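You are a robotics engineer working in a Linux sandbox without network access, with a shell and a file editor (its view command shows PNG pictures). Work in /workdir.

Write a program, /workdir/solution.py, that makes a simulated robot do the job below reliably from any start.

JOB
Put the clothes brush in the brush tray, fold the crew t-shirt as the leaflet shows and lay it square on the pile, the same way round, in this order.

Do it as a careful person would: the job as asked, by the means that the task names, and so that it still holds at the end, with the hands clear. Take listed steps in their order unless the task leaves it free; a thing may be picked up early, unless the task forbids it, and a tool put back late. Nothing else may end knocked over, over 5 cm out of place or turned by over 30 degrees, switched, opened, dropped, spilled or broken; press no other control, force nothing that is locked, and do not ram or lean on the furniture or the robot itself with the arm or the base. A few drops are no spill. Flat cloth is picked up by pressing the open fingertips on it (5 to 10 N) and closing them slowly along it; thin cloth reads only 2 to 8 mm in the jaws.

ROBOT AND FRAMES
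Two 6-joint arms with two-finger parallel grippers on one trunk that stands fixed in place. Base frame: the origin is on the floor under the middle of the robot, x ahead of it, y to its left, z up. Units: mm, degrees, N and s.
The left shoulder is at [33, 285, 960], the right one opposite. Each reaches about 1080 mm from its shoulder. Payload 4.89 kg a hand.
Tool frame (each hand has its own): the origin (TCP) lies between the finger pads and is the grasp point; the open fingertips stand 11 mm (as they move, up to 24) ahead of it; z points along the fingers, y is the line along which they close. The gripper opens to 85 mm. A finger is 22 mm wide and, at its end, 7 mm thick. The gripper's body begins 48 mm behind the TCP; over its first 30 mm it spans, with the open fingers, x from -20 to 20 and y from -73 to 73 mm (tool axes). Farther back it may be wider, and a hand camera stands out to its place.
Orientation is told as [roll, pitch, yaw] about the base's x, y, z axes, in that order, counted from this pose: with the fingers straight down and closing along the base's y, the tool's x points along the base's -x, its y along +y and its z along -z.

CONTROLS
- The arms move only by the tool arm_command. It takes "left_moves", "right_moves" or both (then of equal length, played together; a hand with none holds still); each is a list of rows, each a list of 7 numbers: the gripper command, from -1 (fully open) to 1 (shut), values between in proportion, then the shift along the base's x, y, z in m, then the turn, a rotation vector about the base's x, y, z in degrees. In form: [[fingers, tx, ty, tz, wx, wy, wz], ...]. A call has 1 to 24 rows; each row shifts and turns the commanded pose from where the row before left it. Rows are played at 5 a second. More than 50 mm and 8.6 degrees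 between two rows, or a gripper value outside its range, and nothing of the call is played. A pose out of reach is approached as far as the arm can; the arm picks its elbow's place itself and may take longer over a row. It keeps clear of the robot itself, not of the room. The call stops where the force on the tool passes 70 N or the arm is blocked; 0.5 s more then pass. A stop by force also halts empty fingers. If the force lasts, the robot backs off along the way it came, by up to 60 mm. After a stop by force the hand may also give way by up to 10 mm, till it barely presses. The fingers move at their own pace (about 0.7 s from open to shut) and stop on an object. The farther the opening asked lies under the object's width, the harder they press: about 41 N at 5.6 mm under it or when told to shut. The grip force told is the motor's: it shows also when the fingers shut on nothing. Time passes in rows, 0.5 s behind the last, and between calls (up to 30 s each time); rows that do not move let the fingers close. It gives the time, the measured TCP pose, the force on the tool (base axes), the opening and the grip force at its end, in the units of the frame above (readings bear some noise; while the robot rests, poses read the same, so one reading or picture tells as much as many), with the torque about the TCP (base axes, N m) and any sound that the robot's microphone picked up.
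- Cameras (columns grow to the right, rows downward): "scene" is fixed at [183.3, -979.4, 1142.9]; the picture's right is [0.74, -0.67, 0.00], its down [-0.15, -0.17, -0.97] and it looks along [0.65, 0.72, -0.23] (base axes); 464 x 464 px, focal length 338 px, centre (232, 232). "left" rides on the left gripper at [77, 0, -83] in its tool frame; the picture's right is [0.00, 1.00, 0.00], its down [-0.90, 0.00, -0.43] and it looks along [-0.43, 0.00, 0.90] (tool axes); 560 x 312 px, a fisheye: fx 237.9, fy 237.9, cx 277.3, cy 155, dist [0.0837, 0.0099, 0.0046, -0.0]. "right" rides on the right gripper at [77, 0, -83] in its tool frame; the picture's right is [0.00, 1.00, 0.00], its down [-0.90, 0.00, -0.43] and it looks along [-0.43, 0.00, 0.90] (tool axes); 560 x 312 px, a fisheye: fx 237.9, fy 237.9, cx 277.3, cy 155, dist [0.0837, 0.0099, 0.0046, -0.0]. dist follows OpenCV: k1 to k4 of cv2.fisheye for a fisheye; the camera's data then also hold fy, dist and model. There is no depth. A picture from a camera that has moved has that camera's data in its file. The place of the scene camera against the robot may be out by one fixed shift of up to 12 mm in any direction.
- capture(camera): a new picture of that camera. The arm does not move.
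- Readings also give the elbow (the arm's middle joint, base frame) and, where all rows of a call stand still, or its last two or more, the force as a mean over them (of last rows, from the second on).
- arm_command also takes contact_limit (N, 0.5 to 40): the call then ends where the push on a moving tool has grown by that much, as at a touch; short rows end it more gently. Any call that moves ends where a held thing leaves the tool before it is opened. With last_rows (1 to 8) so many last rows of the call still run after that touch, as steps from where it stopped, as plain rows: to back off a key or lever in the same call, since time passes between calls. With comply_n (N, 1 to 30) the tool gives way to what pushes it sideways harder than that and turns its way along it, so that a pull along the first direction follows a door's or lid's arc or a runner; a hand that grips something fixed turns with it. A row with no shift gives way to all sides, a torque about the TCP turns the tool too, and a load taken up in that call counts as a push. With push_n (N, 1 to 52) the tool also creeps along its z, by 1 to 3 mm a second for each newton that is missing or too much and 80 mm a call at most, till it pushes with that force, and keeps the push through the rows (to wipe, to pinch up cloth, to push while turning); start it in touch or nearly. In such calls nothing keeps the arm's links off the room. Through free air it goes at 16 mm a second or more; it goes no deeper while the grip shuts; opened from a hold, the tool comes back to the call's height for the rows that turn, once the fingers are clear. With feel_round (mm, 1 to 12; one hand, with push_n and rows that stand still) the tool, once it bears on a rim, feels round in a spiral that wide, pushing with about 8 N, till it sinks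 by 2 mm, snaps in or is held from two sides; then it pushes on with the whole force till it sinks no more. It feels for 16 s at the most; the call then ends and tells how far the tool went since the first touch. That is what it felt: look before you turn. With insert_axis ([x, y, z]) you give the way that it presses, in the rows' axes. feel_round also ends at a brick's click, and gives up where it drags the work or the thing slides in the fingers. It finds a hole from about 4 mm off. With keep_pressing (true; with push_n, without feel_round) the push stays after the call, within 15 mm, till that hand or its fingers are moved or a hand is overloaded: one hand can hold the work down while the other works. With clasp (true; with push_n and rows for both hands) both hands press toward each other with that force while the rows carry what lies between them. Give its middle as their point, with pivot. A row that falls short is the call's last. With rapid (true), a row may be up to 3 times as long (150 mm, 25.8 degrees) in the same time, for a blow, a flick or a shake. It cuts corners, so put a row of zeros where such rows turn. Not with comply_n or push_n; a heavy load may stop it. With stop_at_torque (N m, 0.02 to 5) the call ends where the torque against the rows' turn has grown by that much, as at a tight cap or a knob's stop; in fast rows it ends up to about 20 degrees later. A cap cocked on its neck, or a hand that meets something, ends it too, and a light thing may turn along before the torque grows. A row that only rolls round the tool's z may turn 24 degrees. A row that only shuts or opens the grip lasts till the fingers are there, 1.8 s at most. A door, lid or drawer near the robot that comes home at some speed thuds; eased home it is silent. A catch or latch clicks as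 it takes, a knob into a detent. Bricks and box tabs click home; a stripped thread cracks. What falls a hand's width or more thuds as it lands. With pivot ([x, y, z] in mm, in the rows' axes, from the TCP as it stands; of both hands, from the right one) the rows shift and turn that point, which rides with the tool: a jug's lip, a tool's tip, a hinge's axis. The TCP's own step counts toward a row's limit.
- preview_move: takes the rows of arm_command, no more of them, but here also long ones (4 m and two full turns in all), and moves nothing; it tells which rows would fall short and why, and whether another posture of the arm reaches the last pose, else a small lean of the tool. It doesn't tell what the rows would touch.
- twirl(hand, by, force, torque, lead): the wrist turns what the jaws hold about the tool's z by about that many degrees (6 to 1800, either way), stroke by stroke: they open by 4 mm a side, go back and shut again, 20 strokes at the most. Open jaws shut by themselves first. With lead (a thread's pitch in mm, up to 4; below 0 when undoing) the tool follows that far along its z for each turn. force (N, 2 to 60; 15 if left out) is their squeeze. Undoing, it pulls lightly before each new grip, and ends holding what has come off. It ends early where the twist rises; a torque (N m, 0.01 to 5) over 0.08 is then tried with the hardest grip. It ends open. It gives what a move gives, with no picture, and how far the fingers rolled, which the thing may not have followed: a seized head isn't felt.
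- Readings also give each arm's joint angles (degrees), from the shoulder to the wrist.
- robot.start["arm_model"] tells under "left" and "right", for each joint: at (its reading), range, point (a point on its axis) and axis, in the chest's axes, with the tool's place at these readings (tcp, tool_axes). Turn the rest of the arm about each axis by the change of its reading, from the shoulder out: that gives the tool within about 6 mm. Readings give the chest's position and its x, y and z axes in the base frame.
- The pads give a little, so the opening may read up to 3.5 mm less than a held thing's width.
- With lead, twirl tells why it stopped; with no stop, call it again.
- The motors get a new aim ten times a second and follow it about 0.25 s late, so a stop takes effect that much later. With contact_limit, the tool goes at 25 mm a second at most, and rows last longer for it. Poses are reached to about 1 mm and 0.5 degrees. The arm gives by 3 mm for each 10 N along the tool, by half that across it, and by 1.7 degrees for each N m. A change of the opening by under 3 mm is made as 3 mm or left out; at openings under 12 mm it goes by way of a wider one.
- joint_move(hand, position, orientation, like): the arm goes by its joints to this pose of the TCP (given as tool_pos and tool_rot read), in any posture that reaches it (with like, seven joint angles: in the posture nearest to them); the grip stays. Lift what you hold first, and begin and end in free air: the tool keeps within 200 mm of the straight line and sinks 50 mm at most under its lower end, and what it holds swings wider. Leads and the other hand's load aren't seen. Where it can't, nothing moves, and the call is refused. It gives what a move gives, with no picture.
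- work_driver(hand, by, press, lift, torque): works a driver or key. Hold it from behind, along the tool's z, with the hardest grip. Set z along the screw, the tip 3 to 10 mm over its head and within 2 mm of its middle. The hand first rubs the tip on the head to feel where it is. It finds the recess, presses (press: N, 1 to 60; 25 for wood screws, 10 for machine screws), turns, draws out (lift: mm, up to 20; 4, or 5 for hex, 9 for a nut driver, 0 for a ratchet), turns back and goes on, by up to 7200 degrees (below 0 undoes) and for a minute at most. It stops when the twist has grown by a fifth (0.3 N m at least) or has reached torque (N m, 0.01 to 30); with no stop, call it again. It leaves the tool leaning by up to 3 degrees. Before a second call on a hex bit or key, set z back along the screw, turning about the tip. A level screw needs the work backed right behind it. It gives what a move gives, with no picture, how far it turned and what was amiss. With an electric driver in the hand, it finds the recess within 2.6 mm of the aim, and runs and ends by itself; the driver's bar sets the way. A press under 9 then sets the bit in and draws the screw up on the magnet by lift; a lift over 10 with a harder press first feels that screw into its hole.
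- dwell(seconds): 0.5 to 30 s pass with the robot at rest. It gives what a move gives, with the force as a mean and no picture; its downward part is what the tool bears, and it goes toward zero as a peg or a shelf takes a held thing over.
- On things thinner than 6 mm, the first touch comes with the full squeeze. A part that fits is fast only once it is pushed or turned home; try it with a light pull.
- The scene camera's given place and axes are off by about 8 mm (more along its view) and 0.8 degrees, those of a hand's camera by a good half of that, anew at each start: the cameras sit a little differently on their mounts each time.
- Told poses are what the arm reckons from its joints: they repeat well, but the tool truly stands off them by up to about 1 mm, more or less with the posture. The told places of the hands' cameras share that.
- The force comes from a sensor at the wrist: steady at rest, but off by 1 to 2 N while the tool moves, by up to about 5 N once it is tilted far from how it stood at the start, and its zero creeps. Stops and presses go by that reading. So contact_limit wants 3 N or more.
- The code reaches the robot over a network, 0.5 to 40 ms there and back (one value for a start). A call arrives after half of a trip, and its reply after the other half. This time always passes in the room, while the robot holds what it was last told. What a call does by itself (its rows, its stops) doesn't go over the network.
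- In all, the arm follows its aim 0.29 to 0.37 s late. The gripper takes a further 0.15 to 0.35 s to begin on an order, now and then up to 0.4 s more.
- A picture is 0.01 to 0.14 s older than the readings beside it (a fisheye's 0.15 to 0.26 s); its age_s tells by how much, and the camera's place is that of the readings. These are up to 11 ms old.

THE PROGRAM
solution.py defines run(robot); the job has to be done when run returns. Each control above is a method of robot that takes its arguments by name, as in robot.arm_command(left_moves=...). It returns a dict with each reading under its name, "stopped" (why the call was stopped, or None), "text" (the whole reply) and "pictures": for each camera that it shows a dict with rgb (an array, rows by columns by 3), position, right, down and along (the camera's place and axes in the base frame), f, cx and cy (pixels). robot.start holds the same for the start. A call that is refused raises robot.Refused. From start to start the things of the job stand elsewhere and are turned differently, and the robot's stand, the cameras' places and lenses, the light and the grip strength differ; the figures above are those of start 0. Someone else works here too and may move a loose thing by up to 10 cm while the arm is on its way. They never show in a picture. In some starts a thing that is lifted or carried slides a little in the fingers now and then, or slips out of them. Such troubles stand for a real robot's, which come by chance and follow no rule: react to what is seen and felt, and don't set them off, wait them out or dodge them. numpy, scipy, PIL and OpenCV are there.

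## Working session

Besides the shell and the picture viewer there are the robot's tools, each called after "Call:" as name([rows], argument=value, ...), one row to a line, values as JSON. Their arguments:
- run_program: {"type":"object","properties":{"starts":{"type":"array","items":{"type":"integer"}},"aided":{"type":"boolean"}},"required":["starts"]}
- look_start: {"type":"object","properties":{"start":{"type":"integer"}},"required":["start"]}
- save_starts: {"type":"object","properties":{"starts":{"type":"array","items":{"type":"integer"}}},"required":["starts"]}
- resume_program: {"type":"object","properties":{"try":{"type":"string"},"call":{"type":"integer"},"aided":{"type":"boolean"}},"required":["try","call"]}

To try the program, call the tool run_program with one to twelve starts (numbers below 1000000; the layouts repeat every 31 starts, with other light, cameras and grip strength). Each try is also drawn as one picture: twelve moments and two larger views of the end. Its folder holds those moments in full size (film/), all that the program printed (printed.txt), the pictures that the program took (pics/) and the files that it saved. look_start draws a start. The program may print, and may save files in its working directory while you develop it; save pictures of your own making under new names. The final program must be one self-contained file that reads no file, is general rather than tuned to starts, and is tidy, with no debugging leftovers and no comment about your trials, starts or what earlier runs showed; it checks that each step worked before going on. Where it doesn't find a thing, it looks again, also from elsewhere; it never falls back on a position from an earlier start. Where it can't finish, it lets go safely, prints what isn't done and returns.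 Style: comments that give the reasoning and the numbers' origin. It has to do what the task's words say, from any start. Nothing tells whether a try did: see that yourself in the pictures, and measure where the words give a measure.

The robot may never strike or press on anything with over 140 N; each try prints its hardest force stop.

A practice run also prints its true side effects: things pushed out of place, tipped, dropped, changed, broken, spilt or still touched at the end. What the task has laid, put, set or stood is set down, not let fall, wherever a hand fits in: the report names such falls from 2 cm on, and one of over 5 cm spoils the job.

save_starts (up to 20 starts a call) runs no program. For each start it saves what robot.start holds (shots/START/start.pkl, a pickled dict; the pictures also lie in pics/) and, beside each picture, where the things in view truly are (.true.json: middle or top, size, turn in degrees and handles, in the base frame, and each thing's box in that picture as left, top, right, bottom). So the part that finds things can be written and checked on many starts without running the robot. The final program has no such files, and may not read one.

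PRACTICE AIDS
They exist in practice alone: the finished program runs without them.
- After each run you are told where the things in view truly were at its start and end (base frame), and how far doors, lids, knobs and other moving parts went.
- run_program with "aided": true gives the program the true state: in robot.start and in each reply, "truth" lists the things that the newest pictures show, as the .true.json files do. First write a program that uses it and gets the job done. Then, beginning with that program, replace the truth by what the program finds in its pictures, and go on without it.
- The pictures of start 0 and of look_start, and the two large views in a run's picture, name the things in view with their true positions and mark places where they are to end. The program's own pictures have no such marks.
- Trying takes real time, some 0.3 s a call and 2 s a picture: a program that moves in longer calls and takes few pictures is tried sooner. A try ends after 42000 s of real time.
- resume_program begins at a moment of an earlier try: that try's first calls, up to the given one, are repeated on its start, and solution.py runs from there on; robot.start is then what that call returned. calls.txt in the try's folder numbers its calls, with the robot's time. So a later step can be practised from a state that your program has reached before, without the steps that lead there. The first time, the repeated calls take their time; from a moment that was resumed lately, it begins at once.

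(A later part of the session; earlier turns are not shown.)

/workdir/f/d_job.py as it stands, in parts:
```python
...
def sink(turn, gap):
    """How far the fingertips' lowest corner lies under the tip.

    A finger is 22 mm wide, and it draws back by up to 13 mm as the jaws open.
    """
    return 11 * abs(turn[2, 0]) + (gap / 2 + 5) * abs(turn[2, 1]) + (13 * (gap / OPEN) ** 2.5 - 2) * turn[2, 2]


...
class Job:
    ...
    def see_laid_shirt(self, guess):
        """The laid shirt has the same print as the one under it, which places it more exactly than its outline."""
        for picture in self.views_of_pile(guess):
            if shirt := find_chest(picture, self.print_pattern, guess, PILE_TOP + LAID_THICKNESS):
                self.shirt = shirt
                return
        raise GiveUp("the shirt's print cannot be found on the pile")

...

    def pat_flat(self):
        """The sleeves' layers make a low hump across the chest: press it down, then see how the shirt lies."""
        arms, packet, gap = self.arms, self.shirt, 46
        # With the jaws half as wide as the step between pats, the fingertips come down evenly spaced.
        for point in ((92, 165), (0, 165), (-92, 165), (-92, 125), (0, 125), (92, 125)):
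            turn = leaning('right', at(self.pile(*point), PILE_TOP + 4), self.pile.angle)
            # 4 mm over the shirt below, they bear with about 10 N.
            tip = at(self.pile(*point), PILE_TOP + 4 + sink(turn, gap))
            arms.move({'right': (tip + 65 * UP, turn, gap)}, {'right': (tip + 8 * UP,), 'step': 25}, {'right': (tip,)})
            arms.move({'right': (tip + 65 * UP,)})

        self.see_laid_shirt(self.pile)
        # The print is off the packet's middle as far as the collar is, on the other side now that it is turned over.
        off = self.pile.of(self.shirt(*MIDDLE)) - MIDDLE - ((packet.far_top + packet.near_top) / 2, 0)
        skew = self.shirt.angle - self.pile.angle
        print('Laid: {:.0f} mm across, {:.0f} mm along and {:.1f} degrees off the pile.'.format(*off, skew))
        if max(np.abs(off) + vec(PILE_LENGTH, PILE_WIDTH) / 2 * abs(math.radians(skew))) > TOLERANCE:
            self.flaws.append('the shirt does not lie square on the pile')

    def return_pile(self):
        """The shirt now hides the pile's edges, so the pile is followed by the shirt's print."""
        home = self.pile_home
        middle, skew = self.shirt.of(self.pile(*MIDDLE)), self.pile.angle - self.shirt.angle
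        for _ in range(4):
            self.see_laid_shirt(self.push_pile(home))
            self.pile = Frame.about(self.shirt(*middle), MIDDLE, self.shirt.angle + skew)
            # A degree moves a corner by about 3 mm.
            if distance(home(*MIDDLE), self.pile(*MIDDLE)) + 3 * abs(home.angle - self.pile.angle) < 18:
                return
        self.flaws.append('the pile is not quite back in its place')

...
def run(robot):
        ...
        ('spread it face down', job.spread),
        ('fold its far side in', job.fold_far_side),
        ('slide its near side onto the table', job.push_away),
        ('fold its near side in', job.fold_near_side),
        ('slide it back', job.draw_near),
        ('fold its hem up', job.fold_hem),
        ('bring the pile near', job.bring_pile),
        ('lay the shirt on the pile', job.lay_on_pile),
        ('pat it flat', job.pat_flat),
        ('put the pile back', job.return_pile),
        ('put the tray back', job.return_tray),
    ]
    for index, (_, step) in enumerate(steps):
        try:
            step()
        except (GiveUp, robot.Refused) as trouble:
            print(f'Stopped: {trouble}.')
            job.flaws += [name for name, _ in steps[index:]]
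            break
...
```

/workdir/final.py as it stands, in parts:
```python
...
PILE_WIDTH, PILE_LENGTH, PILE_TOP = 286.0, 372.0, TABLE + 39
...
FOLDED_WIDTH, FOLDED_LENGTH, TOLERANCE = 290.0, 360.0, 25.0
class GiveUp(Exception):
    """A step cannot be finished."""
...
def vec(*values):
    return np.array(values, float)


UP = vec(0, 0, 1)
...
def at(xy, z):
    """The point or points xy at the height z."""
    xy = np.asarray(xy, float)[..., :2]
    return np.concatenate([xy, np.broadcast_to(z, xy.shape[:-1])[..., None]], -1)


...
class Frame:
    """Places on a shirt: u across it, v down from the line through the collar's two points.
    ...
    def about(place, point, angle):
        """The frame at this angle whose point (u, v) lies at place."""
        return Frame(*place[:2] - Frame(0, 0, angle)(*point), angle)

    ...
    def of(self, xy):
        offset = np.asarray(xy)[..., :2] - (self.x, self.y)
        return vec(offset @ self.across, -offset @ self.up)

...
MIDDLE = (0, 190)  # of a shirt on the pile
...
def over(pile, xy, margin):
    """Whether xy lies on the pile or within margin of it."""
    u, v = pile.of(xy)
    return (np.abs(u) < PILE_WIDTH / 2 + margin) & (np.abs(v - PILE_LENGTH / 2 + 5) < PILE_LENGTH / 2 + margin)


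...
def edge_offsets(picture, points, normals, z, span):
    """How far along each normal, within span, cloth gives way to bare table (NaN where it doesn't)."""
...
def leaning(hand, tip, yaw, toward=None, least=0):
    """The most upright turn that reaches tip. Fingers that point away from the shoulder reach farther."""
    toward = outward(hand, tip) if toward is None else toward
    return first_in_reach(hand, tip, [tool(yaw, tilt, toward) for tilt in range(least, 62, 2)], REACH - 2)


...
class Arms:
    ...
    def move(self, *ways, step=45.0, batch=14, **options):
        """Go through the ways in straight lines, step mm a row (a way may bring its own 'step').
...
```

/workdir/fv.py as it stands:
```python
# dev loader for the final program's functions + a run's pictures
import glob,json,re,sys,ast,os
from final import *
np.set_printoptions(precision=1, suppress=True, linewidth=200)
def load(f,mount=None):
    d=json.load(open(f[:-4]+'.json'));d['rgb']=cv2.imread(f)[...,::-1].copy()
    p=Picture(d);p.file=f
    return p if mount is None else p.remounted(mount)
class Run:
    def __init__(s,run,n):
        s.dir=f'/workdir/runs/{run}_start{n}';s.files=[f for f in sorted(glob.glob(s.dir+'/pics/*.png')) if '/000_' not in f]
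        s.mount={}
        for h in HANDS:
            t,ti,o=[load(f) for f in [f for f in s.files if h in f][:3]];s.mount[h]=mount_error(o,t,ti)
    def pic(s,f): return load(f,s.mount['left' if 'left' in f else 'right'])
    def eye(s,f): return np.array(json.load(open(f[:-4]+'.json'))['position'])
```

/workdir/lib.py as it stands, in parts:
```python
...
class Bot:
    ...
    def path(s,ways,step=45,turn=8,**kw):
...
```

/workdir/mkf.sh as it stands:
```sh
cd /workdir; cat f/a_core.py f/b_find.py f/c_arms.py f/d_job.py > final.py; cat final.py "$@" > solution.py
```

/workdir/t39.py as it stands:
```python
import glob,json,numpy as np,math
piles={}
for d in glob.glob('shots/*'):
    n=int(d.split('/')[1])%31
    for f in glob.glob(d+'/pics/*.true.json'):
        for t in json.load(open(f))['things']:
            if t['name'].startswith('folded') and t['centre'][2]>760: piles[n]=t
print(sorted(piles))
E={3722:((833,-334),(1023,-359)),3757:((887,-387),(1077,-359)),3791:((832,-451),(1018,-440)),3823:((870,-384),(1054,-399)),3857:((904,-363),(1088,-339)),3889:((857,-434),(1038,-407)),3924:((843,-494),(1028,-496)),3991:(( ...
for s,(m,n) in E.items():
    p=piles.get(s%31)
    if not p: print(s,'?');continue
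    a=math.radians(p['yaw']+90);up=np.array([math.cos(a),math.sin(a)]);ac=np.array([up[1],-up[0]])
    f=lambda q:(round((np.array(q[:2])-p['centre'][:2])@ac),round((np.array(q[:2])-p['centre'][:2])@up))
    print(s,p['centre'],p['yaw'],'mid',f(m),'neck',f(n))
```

```bash
cd /workdir && sed -n 293,516p f/d_job.py
```

```text
    def set_brush_down(self, hand, tip, angle):
        """Carry the brush over tip and lower it until it touches."""
        arms = self.arms
        arms.move({hand: (at(tip, arms.tip(hand)[2]), tool(angle))}, {hand: (tip + 30 * UP,)})
        if not self.holds_brush(hand):
            raise Slipped('the brush slipped out of the fingers')
        arms.move({hand: (tip - 14 * UP,)}, step=3.2, contact_limit=4)

    def brush_into_tray(self, hanging):
        """The tray may have been moved too, so it is looked at first, from beside it where the brush hides nothing."""
        for offset in ((40, -200, 200), (0, -240, 300), (60, -130, 330)):
            tray = self.see_tray(self.look(left=(at(self.tray.centre, TABLE) + offset, tool())))
            if tray:
                self.tray = tray
                break
        # 10 mm off the middle leaves room for a finger at the tray's left wall; its floor is 4 mm thick.
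        spot = self.tray.centre - 10 * heading(self.tray.angle)
        self.set_brush_down('left', at(spot, TABLE + 4 + hanging), self.tray.angle - 180)

    def shift_tray(self, centre, angle):
        """Draw the tray, just seen from above, to a new place by one end wall."""
        arms = self.arms

        def wall(middle, facing, outside, up, gap=None):
            tip = at(middle + heading(facing) * (TRAY_SIZE[0] / 2 + outside), TABLE + 10 + up)
            return {'left': (tip, tool(facing - 90), gap)}

        # The jaws open 21 mm to pass between wall and brush. After a miss they aim a little to either side.
        for outside in (0, 4, -3, 8, 0):
            tray = self.tray
            arms.move(wall(tray.centre, tray.angle, outside, 60, gap=21), wall(tray.centre, tray.angle, outside, 22))
            with suppress(Slipped):
                if not arms.move(wall(tray.centre, tray.angle, outside, 0), contact_limit=5):
                    arms.set_jaws(['left'], 0)
                if arms.holds('left') and arms.gap('left') < 10:
                    # It swings round only where its corners are clear of both the shirt and the table's end.
                    clear = wall(vec(self.edge + 115, self.left_end - 150), min(angle, tray.angle), outside, 2)
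                    goal = wall(centre, angle, outside, 2)
                    arms.move(*([clear, goal] if abs(angle - tray.angle) > 45 else [goal]))
                    tray.centre, tray.angle = centre.copy(), angle
            arms.move({'left': (None, None, 21)}, {'left': (arms.tip('left') + 60 * UP,)})
            self.look_into_tray()
            if distance(centre, self.tray.centre) + abs(angle - self.tray.angle) < 18:
                return
        raise GiveUp('the tray does not move')

    def park_tray(self):
        """Lengthwise at the table's left end it takes the least room."""
        self.tray_home = self.tray.centre.copy(), self.tray.angle
        self.shift_tray(vec(self.edge + 115, self.left_end - 50), 180)

    def return_tray(self):
        self.look_into_tray()
        self.shift_tray(*self.tray_home)
        if not self.brush_in_tray:
            self.flaws.append('the brush is no longer seen in the tray')

    # ---- folding

    def fit_shirt(self, pictures, guesses, doubt, z, covered=lambda xy: False):
        """The first fit that matches most of the outline in view, or None if the shirt doesn't have that shape."""
        def hidden(xy):
            return over(self.pile, xy, 15) | (xy[:, 0] < self.edge + 8) | covered(xy)

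        fits = (fit_outline(pictures, guess, doubt, z, hidden=hidden) for guess in guesses)
        return next((shirt for shirt, share in fits if share > 0.5), None)

    def measure(self, guesses, doubt, z):
        """Look at the shirt with one camera over each end, and so check that it has the shape expected."""
        collar, hem = guesses[0](0, vec(60, 600))[:, 1]
        self.shirt = self.search("the shirt's expected outline",
                                 lambda pictures: self.fit_shirt(pictures, guesses, doubt, z),
                                 left=max(collar, 120), right=min(hem, collar - 440, 0))

    def pile_side(self):
        """The greatest y of the pile."""
        return self.pile(-PILE_WIDTH / 2, vec(0, PILE_LENGTH))[:, 1].max()

    def take_from_heap(self):
        """The left hand takes the cuff that lies on the left, the right hand the hem corner of the same side."""
        self.see_pile(self.search_pile())
        heap = self.search('the shirt', lambda pictures: find_heap(pictures, self.pile))
        middle = (heap[:, 1].min() + heap[:, 1].max()) / 2
        for back, aside in ((225, 0), (190, 40), (260, -40)):
            eye = vec(heap[:, 0].max() - back, middle + aside, TABLE + 340)
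            pictures = self.look(left=eye_at(eye + (0, 200, 0)), right=eye_at(eye - (0, 170, 0)))
            necks = [neck.pose for picture in pictures if (neck := find_neck(picture, self.pile))]
            if necks:
                break
        else:
            raise GiveUp("the shirt's collar cannot be found")
        neck = Frame(*np.mean(necks, 0))
        # The cuff's corner is the heap's outermost point along the sleeve, which slopes by 0.45.
        cuff, corner = heap[(vec(1, -0.45) @ neck.of(heap)).argmin()], neck(*LOOSE_CORNER)
        # The right hand slants in under the heap's top, so that it takes the corner alone.
        slanted = leaning('right', at(corner, TABLE + LOOSE_CORNER_HEIGHT), neck.angle, neck.angle + 19, least=25)
        on_corner = Spot(corner, slanted, 40, LOOSE_CORNER_HEIGHT - sink(slanted, 40), force=0)
        on_cuff = bite('left', cuff + 2 * neck.up, neck.angle - 58, neck.angle + 32, depth=38, gap=40, layers=2)
        pinch(self.arms, {'left': on_cuff, 'right': on_corner})

    def shoulder_lies_flat(self):
        """Behind the held cuff, the shirt's top edge slopes by a third; tucked under, by a quarter or less."""
        back = vec(110, 150, 190, 230)
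        points = self.arms.tip('left')[:2] + (0, 50) - np.outer(back, (1, 0))
        offsets = edge_offsets(self.look(left=())[0], points, np.tile(vec(0, 1), (4, 1)), TABLE + 5, 90)
        seen = np.isfinite(offsets)
        return seen.sum() > 1 and np.polyfit(back[seen], offsets[seen], 1)[0] > 0.295

    def spread(self):
        """Hang the shirt out in front of the table and draw it back over the edge, which smooths it."""
        arms, edge = self.arms, self.edge
        # The hands stay 15 mm closer than their points of the cloth, which keeps it flat but not stretched.
        span, ahead = HEM_HOLD[1] - CUFF_HOLD[1] - 15, CUFF_HOLD[0] - HEM_HOLD[0]
        hem_y = max(self.pile_side() + 65, min(self.left_end - 825, -150))

        def holding(cuff, hem, aside=0):
            """Cuff and hem corner, each so far beyond the table's edge and so high over its top."""
            tips = {'left': vec(edge + cuff[0], hem_y + aside + span, TABLE + cuff[1]),
                    'right': vec(edge + hem[0], hem_y + aside, TABLE + hem[1])}
            return {hand: (tips[hand], leaning(hand, tips[hand], yaw)) for hand, yaw in zip(HANDS, (90, -30))}

        def hanging(x):
            """From 440 mm up, the shirt's lower side just clears the table."""
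            return holding((x, 440 + ahead), (x, 440))

        def lying(x, height):
            return holding((x, height), (x - ahead, height))

        # The first lift parts the hands only a little: the hem has to come off the chest before they can.
        lifted = {hand: tip for hand, (tip, _) in hanging(0).items()}
        carry(arms, {'left': (arms.tip('left') + (-60, 40, 155),), 'right': (arms.tip('right') + (-80, -60, 175),)},
              {'left': (lifted['left'] - (0, 45, 0), tool(60)), 'right': (lifted['right'] + (0, 20, 0), tool(-15))})
        for tries_left in (2, 1, 0):
            carry(arms, hanging(-150), step=30)
            # Nothing holds the shoulder, so it curls. The table's edge strokes it out again if it meets
            # the sleeve close under the fingers, and if the shirt comes onto it aslant, hem end first.
            carry(arms, holding((-130, 45), (-130, 37), aside=130), step=40)
            carry(arms, holding((10, 42), (-40, 37), aside=20), step=32)
            carry(arms, lying(120, 42), step=30)
            carry(arms, lying(330, 31), step=36)
            if self.shoulder_lies_flat():
                break
            if tries_left:
                carry(arms, hanging(30))
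        else:
            self.flaws.append("the shirt's far shoulder is not seen to lie smooth")
        # Then as far as the left hand reaches with a lean of 34 degrees; more would put its wrist on the table.
        drawn = 520
        while stretch('left', lying(drawn, 20)['left'][0], tool(90, 34, 6)) > REACH:
            drawn -= 5
        carry(arms, lying(drawn, 20), step=36)

        # The left hand keeps the cuff for the first fold, and hides the sleeve while the right one looks.
        let_go(arms, ['right'], 45, (45, 0))
        cuff = arms.tip('left')[:2]
        guess = Unfolded(*Frame.about(cuff, CUFF_HOLD, 90).pose, HALF_WIDTH - 8, HALF_WIDTH - 3, LENGTH)
        for x, y in ((620, 230), (580, 150), (660, 100)):
            self.shirt = self.fit_shirt(self.look(right=eye_at(vec(x, hem_y + y, TABLE + 510), tilt=10)), [guess],
                                        (30, 30, 5, 15, 15, 8), TABLE + 4, lambda xy: distance(xy, cuff) < 230)
            if self.shirt:
                return
        raise GiveUp('the shirt does not lie flat')

    def fold_far_side(self):
        """Fold along u = 142, half of the pile's width."""
        shirt, fold, depth = self.shirt, PILE_WIDTH / 2 - 1, 36
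        # The hem corner is taken anew, now that it is seen: aslant, as a bite along an edge would crumple it.
        rim, inward = shirt(shirt.far_end, shirt.length - 12), shirt.angle + 60
        pinch(self.arms, {'right': bite('right', rim, inward, inward - 90, depth, gap=40, layers=2)})
        u, v = shirt.of(rim + depth * heading(inward))
        # Each held point goes to its mirror image in the fold, less what the bend and the pinch use up.
        goals = {'left': shirt(-70, 140), 'right': shirt(2 * fold - u + 10, v)}
        carry_flap(self.arms, goals, {'left': (90, 90), 'right': (inward - 90, inward - 30)}, -shirt.across)
        guess = HalfFolded(*shirt.pose, fold, fold, 9 - HALF_WIDTH, shirt.length, cuff_out=8, cuff_down=0)
        self.measure([guess], (15, 15, 3, 25, 25, 3, 8, 3, 3), TABLE + 6)

    def slide(self, goal, points, doubt, z):
        """Slide the shirt to the goal frame by pressing on two of its points; unlike a pinch, this leaves no pleats."""
        arms = self.arms
        for _ in range(2):
            shirt, spots = self.shirt, {}
            spin = Rotation.from_euler('z', goal.angle - shirt.angle, degrees=True).as_matrix()
            for hand, point in points.items():
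                # The hand turns with the cloth, and keeps the lean that the farther end of its way needs.
                start, end = shirt(*point), goal(*point)
                outbound = distance(end, BASE[hand][:2]) > distance(start, BASE[hand][:2])
                farther = end if outbound else start
                turn = leaning(hand, at(farther, TABLE + 5), outward(hand, farther))
                spots[hand] = Spot(start, spin.T @ turn if outbound else turn, 30, height=2.6, force=5.5)
            press(arms, spots)
            arms.move({hand: (at(goal(*point), arms.tip(hand)[2]), spin @ arms.turn(hand))
                       for hand, point in points.items()}, step=32, batch=7)
            arms.move({hand: (arms.tip(hand) + (-25, 0, 70),) for hand in HANDS})
            # The shirt may have followed all the way, part of it, or not at all.
            self.measure([shirt.moved(*pose) for pose in np.linspace(goal.pose, shirt.pose, 3)], doubt, z)
            if all(distance(self.shirt(*point), goal(*point)) < 40 for point in points.values()):
                return
        raise GiveUp('the shirt does not slide')

    def push_away(self):
        """Slide the shirt until its near hem corner and cuff lie on the table, turned no more than that needs."""
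        shirt = self.shirt
        points = {'left': (shirt.far_top - 70, 95), 'right': (shirt.far_end - 30, shirt.length - 50)}
        far_corner = shirt.far_end, shirt.length
        for angle in np.arange(86, 70, -0.25):
            goal = Frame.about(vec(self.edge + 30, 0), (shirt.near_end, shirt.length), angle)
            goal.y += shirt(*far_corner)[1] - goal(*far_corner)[1] + 10
            at_full_reach = stretch('left', at(goal(*points['left']), TABLE + 10), tool(6, 36, 6)) > REACH - 2
            if at_full_reach or goal(*shirt.cuff(CUFF_TOP))[0] > self.edge + 24:
                break
        self.slide(goal, points, (30, 30, 4, 8, 8, 12, 10, 12, 12), TABLE + 6)

    def fold_near_side(self):
        shirt = self.shirt
        # The second fold makes up for the first: at the top partly, so that the collar stays in the
        # middle. Both ends are kept under the pile's width, as the packet spreads when it is turned
        # over, most of all at the sleeves.
        near_top = np.clip(0.6 * shirt.far_top - 0.8 * (PILE_WIDTH - 13), -150, -122)
        near_end = np.clip(shirt.far_end - (PILE_WIDTH - 4), -168, -118)
        fold = shirt(near_top, top_edge(near_top)), shirt(near_end, shirt.length)
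        rims = {'left': shirt(*vec(*shirt.cuff(CUFF_TOP)) + (2, 5)), 'right': shirt(shirt.near_end, shirt.length - 18)}
        yaws = {'left': shirt.angle - 180, 'right': shirt.angle}
        spots, goals, gap = {}, {}, 40
```

```bash
cd /workdir && cat f/b_find.py
```

```text
# ------------------------------------------------------------------ finding things

# Pictures are laid onto a level grid that covers all the table within the arms' reach.
CELL = 2.0
GRID = np.stack(np.meshgrid(np.arange(500, 1400, CELL), np.arange(-950, 950, CELL), indexing='ij'), -1)

# Where the hand's own fingers and body show in its camera's picture, in pixels.
FINGERS = [[(135, 178), (215, 178), (215, 312), (0, 312)], [(345, 178), (425, 178), (560, 312), (345, 312)],
           [(0, 292), (560, 292), (560, 312), (0, 312)]]

# Colour scores: the table stays under BARE in light and shade; the grey tray lies just over it.
BARE = 0.14


def unhidden(picture, points):
    free = np.ones(picture.score.shape, np.float32)
    for corners in FINGERS:
        cv2.fillPoly(free, [np.int32(corners)], 0)
    return picture.sample(free, points) > 0.99


def common_spots(first, second):
    """Details of the cloth as each of two pictures, taken from one place, puts them on the table."""
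    z = TABLE + 15
    points = at(GRID, z)
    views, both = [], np.uint8(distance(GRID, first.eye[:2]) < 650)
    for picture in (first, second):
        grey = np.nan_to_num(picture.shading(points))
        detail = cv2.GaussianBlur(grey, (0, 0), 1) - cv2.GaussianBlur(grey, (0, 0), 6)
        views.append(np.uint8(np.clip(128 + 350 * detail, 0, 255)))
        both &= unhidden(picture, points)
    cloth = cv2.dilate(np.uint8(first.sample(first.score, points) > 0.8), np.ones((9, 9)))
    here = cv2.goodFeaturesToTrack(views[0], 150, 0.02, 6, mask=cv2.erode(both, np.ones((27, 27))) & cloth, blockSize=9)
    if here is None or len(here) < 10:
        return np.zeros((2, 0, 3))
    there, found, _ = cv2.calcOpticalFlowPyrLK(*views, here, None, winSize=(23, 23), maxLevel=2)
    return [at(GRID[0, 0] + CELL * cells[found[:, 0] > 0, 0, ::-1], z) for cells in (here, there)]


def mount_error(first, *others):
    """How a hand camera sits off its told place, from pictures taken with it turned about that place.

    With the right mount, all pictures put a detail at the same spot, and the middle of the jaws
    shows halfway between the two dark fingers.
    """
    pairs = [(other, *common_spots(first, other)) for other in others]
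    # Rows 222 to 240 cross the finger pads, and these alone are dark in all of the pictures.
    light = np.max([picture.rgb for picture in (first, *others)], 0).max(-1)[222:240].mean(0)
    dark = np.flatnonzero(light < 0.6 * np.percentile(light[225:330], 20))
    jaw_column = (dark[dark < 277].max(initial=0) + dark[dark > 277].min(initial=554)) / 2
    jaw_middle = first.eye + first.axes @ vec(0, 41, 117)

    def landing(picture, spots, mount):
        eye = picture.eye + picture.axes @ mount[3:]
        rays = (spots - picture.eye) @ Rotation.from_rotvec(picture.axes @ mount[:3], degrees=True).as_matrix().T
        return (eye + rays * (spots[:, 2:] - eye[2]) / rays[:, 2:])[:, :2]

    def misses(mount):
        """Each miss over its expected size: 3 mm, 0.7 pixels, and the mount's stated play."""
        apart = np.concatenate([landing(first, here, mount) - landing(other, there, mount)
                                for other, here, there in pairs]).ravel() / 3
        off_middle = first.remounted(mount).pixel(jaw_middle)[0] - jaw_column
        return [*apart / np.sqrt(1 + apart ** 2), off_middle / 0.7, *mount / np.repeat([0.35, 4.0], 3)]

    return least_squares(misses, np.zeros(6)).x


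def plan_view(pictures, z):
    """Colour score and colour on the grid at height z, from the nearest camera that sees each cell."""
    points = at(GRID, z)
    nearest = np.full(GRID.shape[:2], np.inf)
    score, rgb = np.full(GRID.shape[:2], np.nan, np.float32), np.zeros(points.shape, np.float32)
    for picture in pictures:
        away = distance(GRID, picture.eye[:2])
        better = unhidden(picture, points) & (away < nearest)
        nearest[better] = away[better]
        score[better] = picture.sample(picture.score, points)[better]
        rgb[better] = picture.sample(picture.rgb, points)[better]
    return score, rgb


def is_cloth(score, rgb):
    """The brush's wood scores almost as high as the cloth, but it is yellower."""
    return (score > 0.65) & (rgb[..., 1] < 0.76 * rgb[..., 0])


def blobs(mask, smallest, opening=3):
    """Rims of the grid's patches of more than smallest mm2, the largest first."""
    mask = cv2.morphologyEx(np.uint8(mask), cv2.MORPH_OPEN, np.ones((opening, opening)))
    contours = cv2.findContours(mask, cv2.RETR_EXTERNAL, cv2.CHAIN_APPROX_NONE)[0]
    rims = [np.float32(GRID[0, 0] + CELL * contour[:, 0, ::-1]) for contour in contours]
    return sorted((rim for rim in rims if cv2.contourArea(rim) > smallest), key=cv2.contourArea, reverse=True)


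class Box:
    """The smallest rectangle round a rim. Its angle is the long side's, within 90 degrees of near_angle."""

    def __init__(self, rim, near_angle=0.0):
        centre, (a, b), angle = cv2.minAreaRect(rim)
        self.centre, self.size = vec(*centre), vec(max(a, b), min(a, b)) + CELL
        self.angle = (angle + (0 if a >= b else 90) - near_angle + 90) % 180 - 90 + near_angle
        self.filled = cv2.contourArea(rim) / max(a * b, 1)

    def like(self, size, tolerance):
        """Whether the patch has this size and fills its box at least as an ellipse would."""
        return self.filled > 0.77 and np.all(np.abs(self.size - size) < tolerance)


def find_table(pictures):
    """The x of the table's near edge and the y of its left end."""
    score, rgb = plan_view(pictures, TABLE)
    top = cv2.morphologyEx(np.uint8((score < BARE) | is_cloth(score, rgb)), cv2.MORPH_OPEN, np.ones((3, 3)))
    patches = blobs(cv2.morphologyEx(top, cv2.MORPH_CLOSE, np.ones((11, 11))), 5e5, 7)
    if not patches:
        return None
    x, y = patches[0].T
    edge = np.median([x[y == column].min() for column in np.unique(y)])
    left_end = np.median([y[x == row].max() for row in np.unique(x[(x > edge) & (x < edge + 300)])])
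    return float(edge - CELL), float(left_end + CELL)


def find_tray(pictures, edge, left_end, near_angle):
    """The tray's box: the pale patch most like it, on the part of the table that the left hand reaches."""
    score, rgb = plan_view(pictures, TABLE + 0.7 * TRAY_HEIGHT)
    pale = (score > BARE + 0.02) & ~is_cloth(score, rgb) & (GRID[..., 0] > edge + 8) & (GRID[..., 1] < left_end - 14)
    # Deep shade beside the tray can have its colour, so the patch is taken without its dark parts too.
    lit = np.uint8(pale & (rgb[..., 2] > 0.45 * np.median(rgb[score < BARE][:, 2])))
    # The walls, seen from the side, add about 5 mm.
    size, found = vec(*TRAY_SIZE) + 5, []
    for rim in blobs(cv2.morphologyEx(lit, cv2.MORPH_CLOSE, np.ones((5, 5))), 8000, 7) + blobs(pale, 8000, 7):
        # Black bristles against a wall cut a notch into the patch, which its hull closes.
        box = Box(cv2.convexHull(rim), near_angle)
        # Along the table's left end its outer wall merges with the floor, so the inner one places it.
        if rim[:, 1].max() > left_end - 20 and abs(box.angle - 180) < 20 and 55 < box.size[1] < TRAY_SIZE[1]:
            box.centre += heading(box.angle - 90) * (TRAY_SIZE[1] + 3 - box.size[1]) / 2
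            box.size[1] = TRAY_SIZE[1]
        # Unlike a sheen on the cloth, the tray has full corners.
        reached = box.centre[0] < edge + 450 and box.centre[1] > left_end - 800
        if reached and box.like(size, 22) and box.filled > 0.84:
            found.append(box)
    return min(found, key=lambda box: distance(box.size, size), default=None)


def find_brush(pictures, edge):
    """The middle of the brush's top and the bearing of its length.

    Its wooden back is looked for first, at several colour levels; failing that, wood and black
    bristles together. The surest find wins, and of those the one seen most steeply.
    """
    z = PILE_TOP + BRUSH_HEIGHT
    found = []
    for picture in pictures:
        score, rgb = plan_view([picture], z)
        red, green, blue = np.moveaxis(rgb, -1, 0)
        steep = distance(GRID, picture.eye[:2]) < 1.15 * (picture.eye[2] - z)
        black = rgb.max(-1) < 0.5 * np.median(blue[score < BARE])
        wood = (green > 0.76 * red) & (green < red) & (red > 90)
        # Each look is a mask, its opening in cells, the size's tolerance, and a penalty in mm.
        looks = [(wood & (score > level), 5, 12, penalty) for level, penalty in ((0.46, 0), (0.41, 10), (0.36, 20))]
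        for hue, level in ((0.7, 0.26), (0.76, 0.36), (0.7, 0.46)):
            # The median closes the seams between the tufts and along the wood.
            both = (green > hue * red) & np.where(black, score > 0.11, (score > level) & (green < red))
            looks.append((cv2.medianBlur(np.uint8(both), 5), 9, 17, 1000))
        for mask, opening, tolerance, penalty in looks:
            for box in map(Box, blobs(mask & steep, 1500, opening)):
                # Its length in the picture gives its height to 9 % of the way from the camera.
                ray, shrink = at(box.centre, z) - picture.eye, BRUSH_SIZE[0] / box.size[0]
                height = picture.eye[2] + ray[2] * shrink
                if box.like(vec(*BRUSH_SIZE) / shrink, tolerance) and 40 - 5 * tolerance < height - TABLE < 140:
                    # So it lies on the table or on the pile, unless it is clearly higher.
                    level = min(TABLE + BRUSH_HEIGHT + 2, z, key=lambda level: abs(level - height))
                    height = level if height < level - 0.09 * ray[2] else height
                    top = picture.eye + ray * (height - picture.eye[2]) / ray[2]
                    if top[0] > edge + 15:
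                        found.append((np.hypot(*ray[:2]) + penalty, top, box.angle))
    return min(found, key=lambda item: item[0])[1:] if found else None


def fit_pile(pictures, guess):
    """The pile's frame near the guess. Its edges are rounded: they show 8 mm under its top and 3 mm in."""
    sizes = np.repeat([PILE_WIDTH / 2 - 3, 3 - PILE_WIDTH / 2, PILE_LENGTH - 7], 2)
    pile, share = fit_outline(pictures, Folded(*guess.pose, *sizes), (30, 30, 6, 4, 4, 4, 4, 6, 6),
                              PILE_TOP - 8, spans=(45, 30, 20, 14, 14), within=8)
    return Frame(*pile.pose) if share > 0.55 else None


def find_pile(pictures):
    """The pile's frame. Its collars must point away from the robot for the fit to hold."""
    for box in map(Box, blobs(is_cloth(*plan_view(pictures, PILE_TOP - 8)), 6e4, 5)):
        if box.like((PILE_LENGTH + 10, PILE_WIDTH + 10), 45):
            return fit_pile(pictures, Frame(*box.centre + heading(box.angle) * PILE_LENGTH / 2, box.angle))
    return None


def find_heap(pictures, pile):
    """The rim of the largest patch of cloth beside the pile."""
    heaps = blobs(is_cloth(*plan_view(pictures, TABLE + 4)) & ~over(pile, GRID, 45), 4e4)
    return heaps[0] if heaps else None


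def find_neck(picture, pile):
    """The collar on the heap's rim: one of its points is tried at every place of the rim."""
    heap = find_heap([picture], pile)
    if heap is None:
        return None
    score = np.clip(np.nan_to_num(plan_view([picture], TABLE + 4)[0], nan=0.5), 0, 1)
    best, guess = -1, None
    for angle in range(-60, 61, 4):
        neck = Neck(0, 0, angle, droop=10)
        points, normals = along_outline(neck, [4, 4, 4, 4, 4, 4, 3])
        origins = heap - neck(-NECKLINE[3][0], 0)
        cells = [np.float32((origins[:, None] + points + side * normals - GRID[0, 0]) / CELL) for side in (-5, 5)]
        inside, outside = [cv2.remap(score, each[..., 1], each[..., 0], cv2.INTER_LINEAR).mean(1) for each in cells]
        match = inside - outside
        if match.max() > best:
            best, guess = match.max(), neck.moved(*origins[match.argmax()], angle)
    neck, share = fit_outline([picture], guess, (15, 15, 5, 15), TABLE + 4, spans=(14, 14, 10), within=3)
    return neck if share > 0.85 else None


def chest(picture, frame, z, margin=0):
    """The print on a folded shirt's chest, laid out in the shirt's own frame, without the slow shading."""
    u, v = np.meshgrid(np.arange(-90 - margin, 91 + margin, CELL), np.arange(90 - margin, 301 + margin, CELL))
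    light = picture.shading(at(frame(u, v), z))
    light = np.nan_to_num(light, nan=np.nanmedian(light))
    return cv2.GaussianBlur(light, (0, 0), 0.8) - cv2.GaussianBlur(light, (0, 0), 9)


def find_chest(picture, pattern, guess, z, margin=60):
    """The frame, within margin of the guess, of a folded shirt that lies print up."""
    best, found = -1, guess
    for spins in (np.arange(-18, 19, 3), np.arange(-2, 2.1, 0.5)):
        for frame in [Frame.about(found(*MIDDLE), MIDDLE, found.angle + spin) for spin in spins]:
            matches = cv2.matchTemplate(chest(picture, frame, z, margin), pattern, cv2.TM_CCOEFF_NORMED)
            _, match, _, cell = cv2.minMaxLoc(matches)
            if match > best:
                best, found = match, Frame(*frame(*vec(*cell) * CELL - margin), frame.angle)
    return found if best > 0.5 else None
```

Call:
save_starts(starts=[3722,3757,3857,3889,3991,4057,4090])

```text
shots/3722: start.pkl, pics/000_scene.true.json, pics/000_right.true.json, pics/000_left.true.json
shots/3757: start.pkl, pics/000_scene.true.json, pics/000_right.true.json, pics/000_left.true.json
shots/3857: start.pkl, pics/000_scene.true.json, pics/000_right.true.json, pics/000_left.true.json
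shots/3889: start.pkl, pics/000_scene.true.json, pics/000_right.true.json, pics/000_left.true.json
shots/3991: start.pkl, pics/000_scene.true.json, pics/000_right.true.json, pics/000_left.true.json
shots/4057: start.pkl, pics/000_scene.true.json, pics/000_right.true.json, pics/000_left.true.json
shots/4090: start.pkl, pics/000_scene.true.json, pics/000_right.true.json, pics/000_left.true.json
```

```bash
cd /workdir && python3 t39.py; cat f/c_arms.py; cat mk.py
```

```text
[2, 3, 7, 8, 9, 10, 15, 16, 17, 18, 19, 20, 21, 22, 24, 25, 27, 28, 30]
3722 [853.0, -323.0, 769.0] -96.0 mid (13, -19) neck (18, 173)
3757 ?
3791 [844.0, -448.0, 769.0] -87.0 mid (2, -12) neck (1, 174)
3823 [886.0, -384.0, 769.0] -94.0 mid (1, -16) neck (3, 169)
3857 ?
3889 ?
3924 [863.0, -491.0, 769.0] -92.0 mid (4, -20) neck (-1, 165)
3991 ?
4023 [866.0, -388.0, 769.0] -91.0 mid (1, -18) neck (4, 172)
4057 [892.0, -374.0, 769.0] -95.0 mid (-1, -19) neck (-9, 170)
4090 ?


# ------------------------------------------------------------------ the arms

# A hand's pose is (tip, turn): the point between the shut fingertips, and the tool's axes as columns.
TIP = 23.0  # how far that point lies ahead of the TCP
DOWN = np.diag([-1.0, 1.0, -1.0])  # the tool's axes at zero roll, pitch and yaw
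CAMERA = vec(77, 0, -83)  # a hand camera's place in its tool frame
OPEN = 85.0
EMPTY = 0.8  # empty jaws read 0.4 mm at most, and cloth over 1 mm

# From the arm model: where each arm's first two axes cross, and how far from there the elbow's
# two links carry the wrist while they are still a little bent.
BASE = {'left': vec(60, 420, 960), 'right': vec(60, -420, 960)}
REACH = 800.0


def swung(turn, tilt, toward):
    """The turn, with the fingertips swung by tilt toward a bearing."""
    return Rotation.from_rotvec(at(heading(toward - 90), 0.0) * tilt, degrees=True).as_matrix() @ turn


def tool(yaw=0.0, tilt=0.0, toward=0.0):
    """The turn with the fingers down and closing along y, turned by yaw and then swung."""
    return swung(Rotation.from_euler('z', yaw, degrees=True).as_matrix() @ DOWN, tilt, toward)


def stretch(hand, tip, turn):
    """How far the elbow's two links must reach for a pose. The wrist's links are 134, 100 and 242 mm."""
    wrist = np.asarray(tip, float) - (TIP + 242) * turn[:, 2] - BASE[hand]
    offset = math.degrees(math.asin(134 / max(np.hypot(*wrist[:2]), 135)))
    normal = at(heading(bearing(wrist) + (offset if hand == 'left' else -offset) + 90), 0.0)
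    link = np.cross(turn[:, 2], normal)
    return np.linalg.norm(wrist - normal * (wrist @ normal) - 100 * link / np.linalg.norm(link))


def first_in_reach(hand, tip, turns, reach):
    """The first of the turns with which the hand reaches tip; failing that, the one that comes nearest."""
    return min(turns, key=lambda turn: max(stretch(hand, tip, turn), reach))


def outward(hand, tip):
    """The bearing of the arm's plane, which the wrist's offset sets about 8 degrees beside the tip."""
    return bearing(tip[:2] - BASE[hand][:2]) + (8 if hand == 'left' else -8)


def leaning(hand, tip, yaw, toward=None, least=0):
    """The most upright turn that reaches tip. Fingers that point away from the shoulder reach farther."""
    toward = outward(hand, tip) if toward is None else toward
    return first_in_reach(hand, tip, [tool(yaw, tilt, toward) for tilt in range(least, 62, 2)], REACH - 2)


def pitched(hand, tip, yaw, lean, pitch):
    """The turn with this lean in the plane of the pads, tipped out of it as near to pitch as the reach allows."""
    pitches = sorted(range(-56, 57, 2), key=lambda value: abs(value - pitch))
    return first_in_reach(hand, tip, [swung(tool(yaw, lean, yaw), value, yaw + 90) for value in pitches], REACH)


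def eased(hand, tip, turn):
    """The turn, with the fingers swung away from the shoulder if the arm would otherwise fall short."""
    return first_in_reach(hand, tip, [swung(turn, tilt, bearing(tip - BASE[hand])) for tilt in range(26)], REACH + 8)


def roll(hand, tip, turn):
    """The hand's yaw counted from its arm's direction; the wrist cannot take this past 180 degrees."""
    *_, z, w = Rotation.from_matrix(turn @ DOWN).as_quat()
    return (2 * math.degrees(math.atan2(z, w)) - bearing(tip - BASE[hand]) + 180) % 360 - 180


def eye_at(eye, yaw=0.0, tilt=7.5, aside=0.0):
    """The goal that puts a hand's camera at eye. It then looks 25 degrees and tilt ahead of straight down."""
    turn = swung(tool(yaw, tilt, yaw), aside, yaw + 90)
    return eye - turn @ CAMERA + TIP * turn[:, 2], turn, OPEN


# Clear of the table's things, and each hand out of the other's way.
REST = {'left': (vec(560, 560, 1080), tool(), OPEN), 'right': (vec(560, -620, 1080), tool(), OPEN)}


class Arms:
    """Moves of the hands to poses in the base frame, and their readings."""

    def __init__(self, robot):
        self.robot, self.now = robot, robot.start
        self.aim = {hand: self.measured(hand) for hand in HANDS}
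        self.jaw = dict.fromkeys(HANDS, OPEN)
        self.mount = {hand: np.zeros(6) for hand in HANDS}

    def measured(self, hand):
        turn = Rotation.from_euler('xyz', self.now[hand + '_tool_rot'], degrees=True).as_matrix() @ DOWN
        return vec(*self.now[hand + '_tool_pos']) + TIP * turn[:, 2], turn

    def tip(self, hand):
        return self.aim[hand][0].copy()

    def turn(self, hand):
        return self.aim[hand][1]

    def gap(self, hand):
        return self.now[hand + '_finger_gap']

    def holds(self, hand):
        return self.jaw[hand] == 0 and self.gap(hand) > EMPTY

    def push(self, hand):
        """The upward force on the hand."""
        return self.now[hand + '_ft_force'][2]

    def picture(self, hand):
        return Picture(self.robot.capture(camera=hand)['pictures'][hand]).remounted(self.mount[hand])

    def legs(self, ways, hands, step):
        """The ways with nothing left open, each with the length of its rows.

        Where a wrist has far to turn, a pose is put in halfway so that it goes round the free side.
        """
        legs, aim, jaw = [], dict(self.aim), dict(self.jaw)
        for way in ways:
            goals, halfway, far_round = {}, {}, False
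            for hand in hands:
                tip, turn, gap = (*way.get(hand, ()), None, None, None)[:3]
                tip = aim[hand][0] if tip is None else np.asarray(tip, float)
                turn = eased(hand, tip, aim[hand][1] if turn is None else turn)
                jaw[hand] = jaw[hand] if gap is None else gap
                rolls, middle = (roll(hand, *aim[hand]), roll(hand, tip, turn)), (tip + aim[hand][0]) / 2
                far_round |= np.ptp(rolls) > 140
                goals[hand] = halfway[hand] = tip, turn, jaw[hand]
                if hand in way:
                    yaw = np.mean(rolls) + bearing(middle - BASE[hand])
                    halfway[hand] = middle, leaning(hand, middle, yaw), jaw[hand]
                aim[hand] = tip, turn
            legs += [(poses, way.get('step', step)) for poses in ([halfway, goals] if far_round else [goals])]
        return legs

    def rows(self, legs, hands):
        """Each hand's rows for the legs, and the leg that each row belongs to. A row may turn 8.6 degrees."""
        rows, owners = {hand: [] for hand in hands}, []
        for index, (poses, step) in enumerate(legs):
            count, changes = 1, {}
            for hand, (tip, turn, gap) in poses.items():
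                old_tip, old_turn = self.aim[hand]
                shift = tip - old_tip - TIP * (turn[:, 2] - old_turn[:, 2])
                spin = Rotation.from_matrix(turn @ old_turn.T).as_rotvec(degrees=True)
                count = max(count, math.ceil(np.linalg.norm(shift) / step), math.ceil(np.linalg.norm(spin) / 8.4))
                self.aim[hand], self.jaw[hand], changes[hand] = (tip, turn), gap, vec(*shift / 1000, *spin)
            for hand, change in changes.items():
                rows[hand] += [[1 - 2 * self.jaw[hand] / OPEN, *(change / count).tolist()]] * count
            owners += [index] * count
        return rows, owners

    def command(self, rows, options):
        """Play rows. Returns why they were stopped, or None."""
        try:
            self.now = self.robot.arm_command(**{hand + '_moves': moves for hand, moves in rows.items()}, **options)
        except self.robot.Refused as refusal:
            # A call that is broken off on its way leaves the hands somewhere along it.
            if 'may have moved' not in str(refusal):
                raise
            self.now = {**self.robot.dwell(seconds=0.5), 'stopped': 'broken off'}
        return self.now['stopped']

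    def play(self, legs, hands, batch, options):
        """Play the legs, so many rows a call. Returns the legs that are not finished, and why."""
        starts = {hand: tip - TIP * turn[:, 2] for hand, (tip, turn) in self.aim.items()}
        rows, owners = self.rows(legs, hands)
        tracks = {hand: starts[hand] + 1000 * np.cumsum(rows[hand], 0)[:, 1:4] for hand in hands}
        for part in np.array_split(np.arange(len(owners)), math.ceil(len(owners) / batch)):
            stop = self.command({hand: rows[hand][part[0]:part[-1] + 1] for hand in hands}, options)
            off = np.max([distance(tracks[hand][part], self.now[hand + '_tool_pos']) for hand in hands], 0)
            # The arm gives 3 mm for 10 N, so it has fallen short only if it is off by a good deal more.
            if stop or off[-1] > 9:
                left = legs[owners[part[off.argmin()]]:]
                self.aim.update({hand: self.measured(hand) for hand in hands})
                self.jaw.update({hand: gap for hand, (_, _, gap) in left[0][0].items()})
                return left, stop
        return [], None

    def move(self, *ways, step=45.0, batch=14, **options):
        """Go through the ways in straight lines, step mm a row (a way may bring its own 'step').

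        A way maps a hand to (tip, turn, gap); what is None or left out stays as it is. Returns
        whether a contact_limit ended the move. Gives up if it cannot be finished.
        """
        hands = [hand for hand in HANDS if any(hand in way for way in ways)]
        legs = self.legs(ways, hands, step)
        for _ in range(3):
            legs, stop = self.play(legs, hands, batch, options)
            if not legs:
                return False
            if stop and 'left the tool' in stop:
                # Settling pleats can read like a lost load: the jaws tell, once they have had time to shut.
                self.now = self.robot.dwell(seconds=1.0)
                if any(self.jaw[hand] == 0 and not self.holds(hand) for hand in hands):
                    raise Slipped('a hand lost what it held')
            elif stop and stop != 'broken off':
                if 'contact_limit' in options:
                    return True
                raise GiveUp(stop)
        raise GiveUp('a hand did not get to its place')

    def set_jaws(self, hands, gap):
        self.move({hand: (None, None, gap) for hand in hands})
# mk.py starts... : mock dry run of solution.py
import sys
ns=[int(a) for a in sys.argv[1:]];sys.argv=['x']
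exec(open('/workdir/eq.py').read().split("if __name__")[0].replace("open('mock.py')","open('/workdir/mock.py')").replace("np.zeros(len(pts))+2","(np.array([10,25,36,49.]) if len(pts)==4 else np.zeros(len(pts))+2)"))
for n in ns:
    b=play('/workdir/solution.py',n,1);print(n,len(b.track),b.l['t'])
```

```bash
cd /workdir && cp final.py final_037.py && cp -r f f_037 && python3 - <<'E'
p='f/d_job.py';s=open(p).read()
old=s[s.index("    def pat_flat(self):"):s.index("    def return_pile(self):")]
new='''    def pat_flat(self):
        """The sleeves' layers make a low hump across the chest, which is pressed down."""
        arms, gap = self.arms, 46
        # With the jaws half as wide as the step between pats, the fingertips come down evenly spaced.
        for point in ((92, 165), (0, 165), (-92, 165), (-92, 125), (0, 125), (92, 125)):
            turn = leaning('right', at(self.pile(*point), PILE_TOP + 4), self.pile.angle)
            # 4 mm over the shirt below, they bear with about 10 N.
            tip = at(self.pile(*point), PILE_TOP + 4 + sink(turn, gap))
            arms.move({'right': (tip + 65 * UP, turn, gap)}, {'right': (tip + 8 * UP,), 'step': 25}, {'right': (tip,)})
            arms.move({'right': (tip + 65 * UP,)})

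    def check_square(self):
        packet, pile = self.shirt, self.pile
        self.see_laid_shirt(pile)
        # The print is off the packet's middle as far as the collar is, on the other side now that it is turned over.
        off = pile.of(self.shirt(*MIDDLE)) - MIDDLE - ((packet.far_top + packet.near_top) / 2, 0)
        # The folds may run aslant of the print, so a skew is judged by how far the sides overhang the pile's.
        sides, v = np.repeat([-1, 1], 30), np.tile(np.linspace(50, 340, 30), 2)
        overhang = np.nan_to_num(edge_offsets(self.pile_picture, pile(sides * PILE_WIDTH / 2, v),
                                              np.outer(sides, pile.across), PILE_TOP + 16, 50)).max()
        print('Laid: {:.0f} mm across and {:.0f} along from its place, overhanging by {:.0f}.'.format(*off, overhang))
        if max(*np.abs(off), overhang) > TOLERANCE:
            self.flaws.append('the shirt does not lie square on the pile')

'''
s=s.replace(old,new)
s=s.replace("""                self.shirt = shirt
                return
        raise GiveUp("the shirt's print""","""                self.shirt, self.pile_picture = shirt, picture
                return
        raise GiveUp("the shirt's print""")
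s=s.replace("""        ('pat it flat', job.pat_flat),
""","""        ('pat it flat', job.pat_flat),
        ('see that it lies square', job.check_square),
""")
open(p,'w').write(s)
E
sh mkf.sh; diff final_037.py solution.py; awk 'length>120' solution.py | wc -l; python3 mk.py 3720 3743 3749
python3 - <<'E'
# the overhang measure on a real picture of a bare pile, against a pile frame shifted by known amounts
import sys;sys.path.insert(0,'/workdir')
from fv import *
import glob
n=0
for f in sorted(glob.glob('shots/*/pics/000_right.png')):
    T=[t for t in json.load(open(f[:-4]+'.true.json'))['things'] if t['name'].startswith('folded') and t['centre'][2]>760]
    if not T: continue
    t=T[0];P=load(f);out=[]
    for shift in (0,15):
        pile=Frame.about(vec(*t['centre']),(shift,181),t['yaw']+90)
        sides, v = np.repeat([-1, 1], 30), np.tile(np.linspace(50, 340, 30), 2)
        e=edge_offsets(P, pile(sides * PILE_WIDTH / 2, v), np.outer(sides, pile.across), PILE_TOP-8, 50)
        out.append((round(np.nan_to_num(e).max()),int(np.isfinite(e).sum())))
    print(f.split('/')[1],out,end='; ');n+=1
    if n>14:break
E
```

```text
1367c1367
<                 self.shirt = shirt
---
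>                 self.shirt, self.pile_picture = shirt, picture
1452,1453c1452,1453
<         """The sleeves' layers make a low hump across the chest: press it down, then see how the shirt lies."""
<         arms, packet, gap = self.arms, self.shirt, 46
---
>         """The sleeves' layers make a low hump across the chest, which is pressed down."""
>         arms, gap = self.arms, 46
1462c1462,1464
<         self.see_laid_shirt(self.pile)
---
>     def check_square(self):
>         packet, pile = self.shirt, self.pile
>         self.see_laid_shirt(pile)
1464,1467c1466,1472
<         off = self.pile.of(self.shirt(*MIDDLE)) - MIDDLE - ((packet.far_top + packet.near_top) / 2, 0)
<         skew = self.shirt.angle - self.pile.angle
<         print('Laid: {:.0f} mm across, {:.0f} mm along and {:.1f} degrees off the pile.'.format(*off, skew))
<         if max(np.abs(off) + vec(PILE_LENGTH, PILE_WIDTH) / 2 * abs(math.radians(skew))) > TOLERANCE:
---
>         off = pile.of(self.shirt(*MIDDLE)) - MIDDLE - ((packet.far_top + packet.near_top) / 2, 0)
>         # The folds may run aslant of the print, so a skew is judged by how far the sides overhang the pile's.
>         sides, v = np.repeat([-1, 1], 30), np.tile(np.linspace(50, 340, 30), 2)
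>         overhang = np.nan_to_num(edge_offsets(self.pile_picture, pile(sides * PILE_WIDTH / 2, v),
>                                               np.outer(sides, pile.across), PILE_TOP + 16, 50)).max()
>         print('Laid: {:.0f} mm across and {:.0f} along from its place, overhanging by {:.0f}.'.format(*off, overhang))
>         if max(*np.abs(off), overhang) > TOLERANCE:
1513a1519
>         ('see that it lies square', job.check_square),
0
Folded: 275 mm wide at the collar, 279 at the crease, 360 long.
15 [(3, 48), (17, 48)]; 16 [(11, 50), (22, 50)]; 17 [(6, 53), (17, 53)]; 20 [(14, 59), (17, 59)]; 21 [(2, 49), (13, 49)]; 24 [(5, 54), (16, 54)]; 3 [(1, 43), (14, 46)]; 30 [(14, 60), (9, 60)]; 3722 [(2, 54), (16, 54)]; 4057 [(3, 41), (14, 41)]; 4782 [(4, 54), (19, 54)]; 5001 [(0, 42), (7, 42)]; 5008 [(3, 54), (18, 54)]; 5009 [(6, 55), (21, 55)]; 5010 [(8, 60), (23, 60)]; Traceback (most recent call last):
  File "/workdir/mk.py", line 6, in <module>
    b=play('/workdir/solution.py',n,1);print(n,len(b.track),b.l['t'])
  File "<string>", line 45, in play
  File "/workdir/solution.py", line 1480, in return_pile
    self.see_laid_shirt(self.push_pile(home))
                        ~~~~~~~~~~~~~~^^^^^^
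  File "/workdir/solution.py", line 1395, in push_pile
    arms.move(pose(0, back=24, up=90), pose(0, back=24))
    ~~~~~~~~~^^^^^^^^^^^^^^^^^^^^^^^^^^^^^^^^^^^^^^^^^^^
  File "/workdir/solution.py", line 752, in move
    legs, stop = self.play(legs, hands, batch, options)
                 ~~~~~~~~~^^^^^^^^^^^^^^^^^^^^^^^^^^^^^
  File "/workdir/solution.py", line 733, in play
    stop = self.command({hand: rows[hand][part[0]:part[-1] + 1] for hand in hands}, options)
  File "/workdir/solution.py", line 719, in command
    self.now = self.robot.arm_command(**{hand + '_moves': moves for hand, moves in rows.items()}, **options)
               ~~~~~~~~~~~~~~~~~~~~~~^^^^^^^^^^^^^^^^^^^^^^^^^^^^^^^^^^^^^^^^^^^^^^^^^^^^^^^^^^^^^^^^^^^^^^^
  File "<string>", line 9, in arm_command
  File "<string>", line 25, in arm_command
  File "/workdir/oldlib.py", line 54, in stretch
    a=math.atan2(w[1],w[0])+(1 if h=='left' else -1)*math.asin(134/r)
                                                     ~~~~~~~~~^^^^^^^
ValueError: math domain error
```

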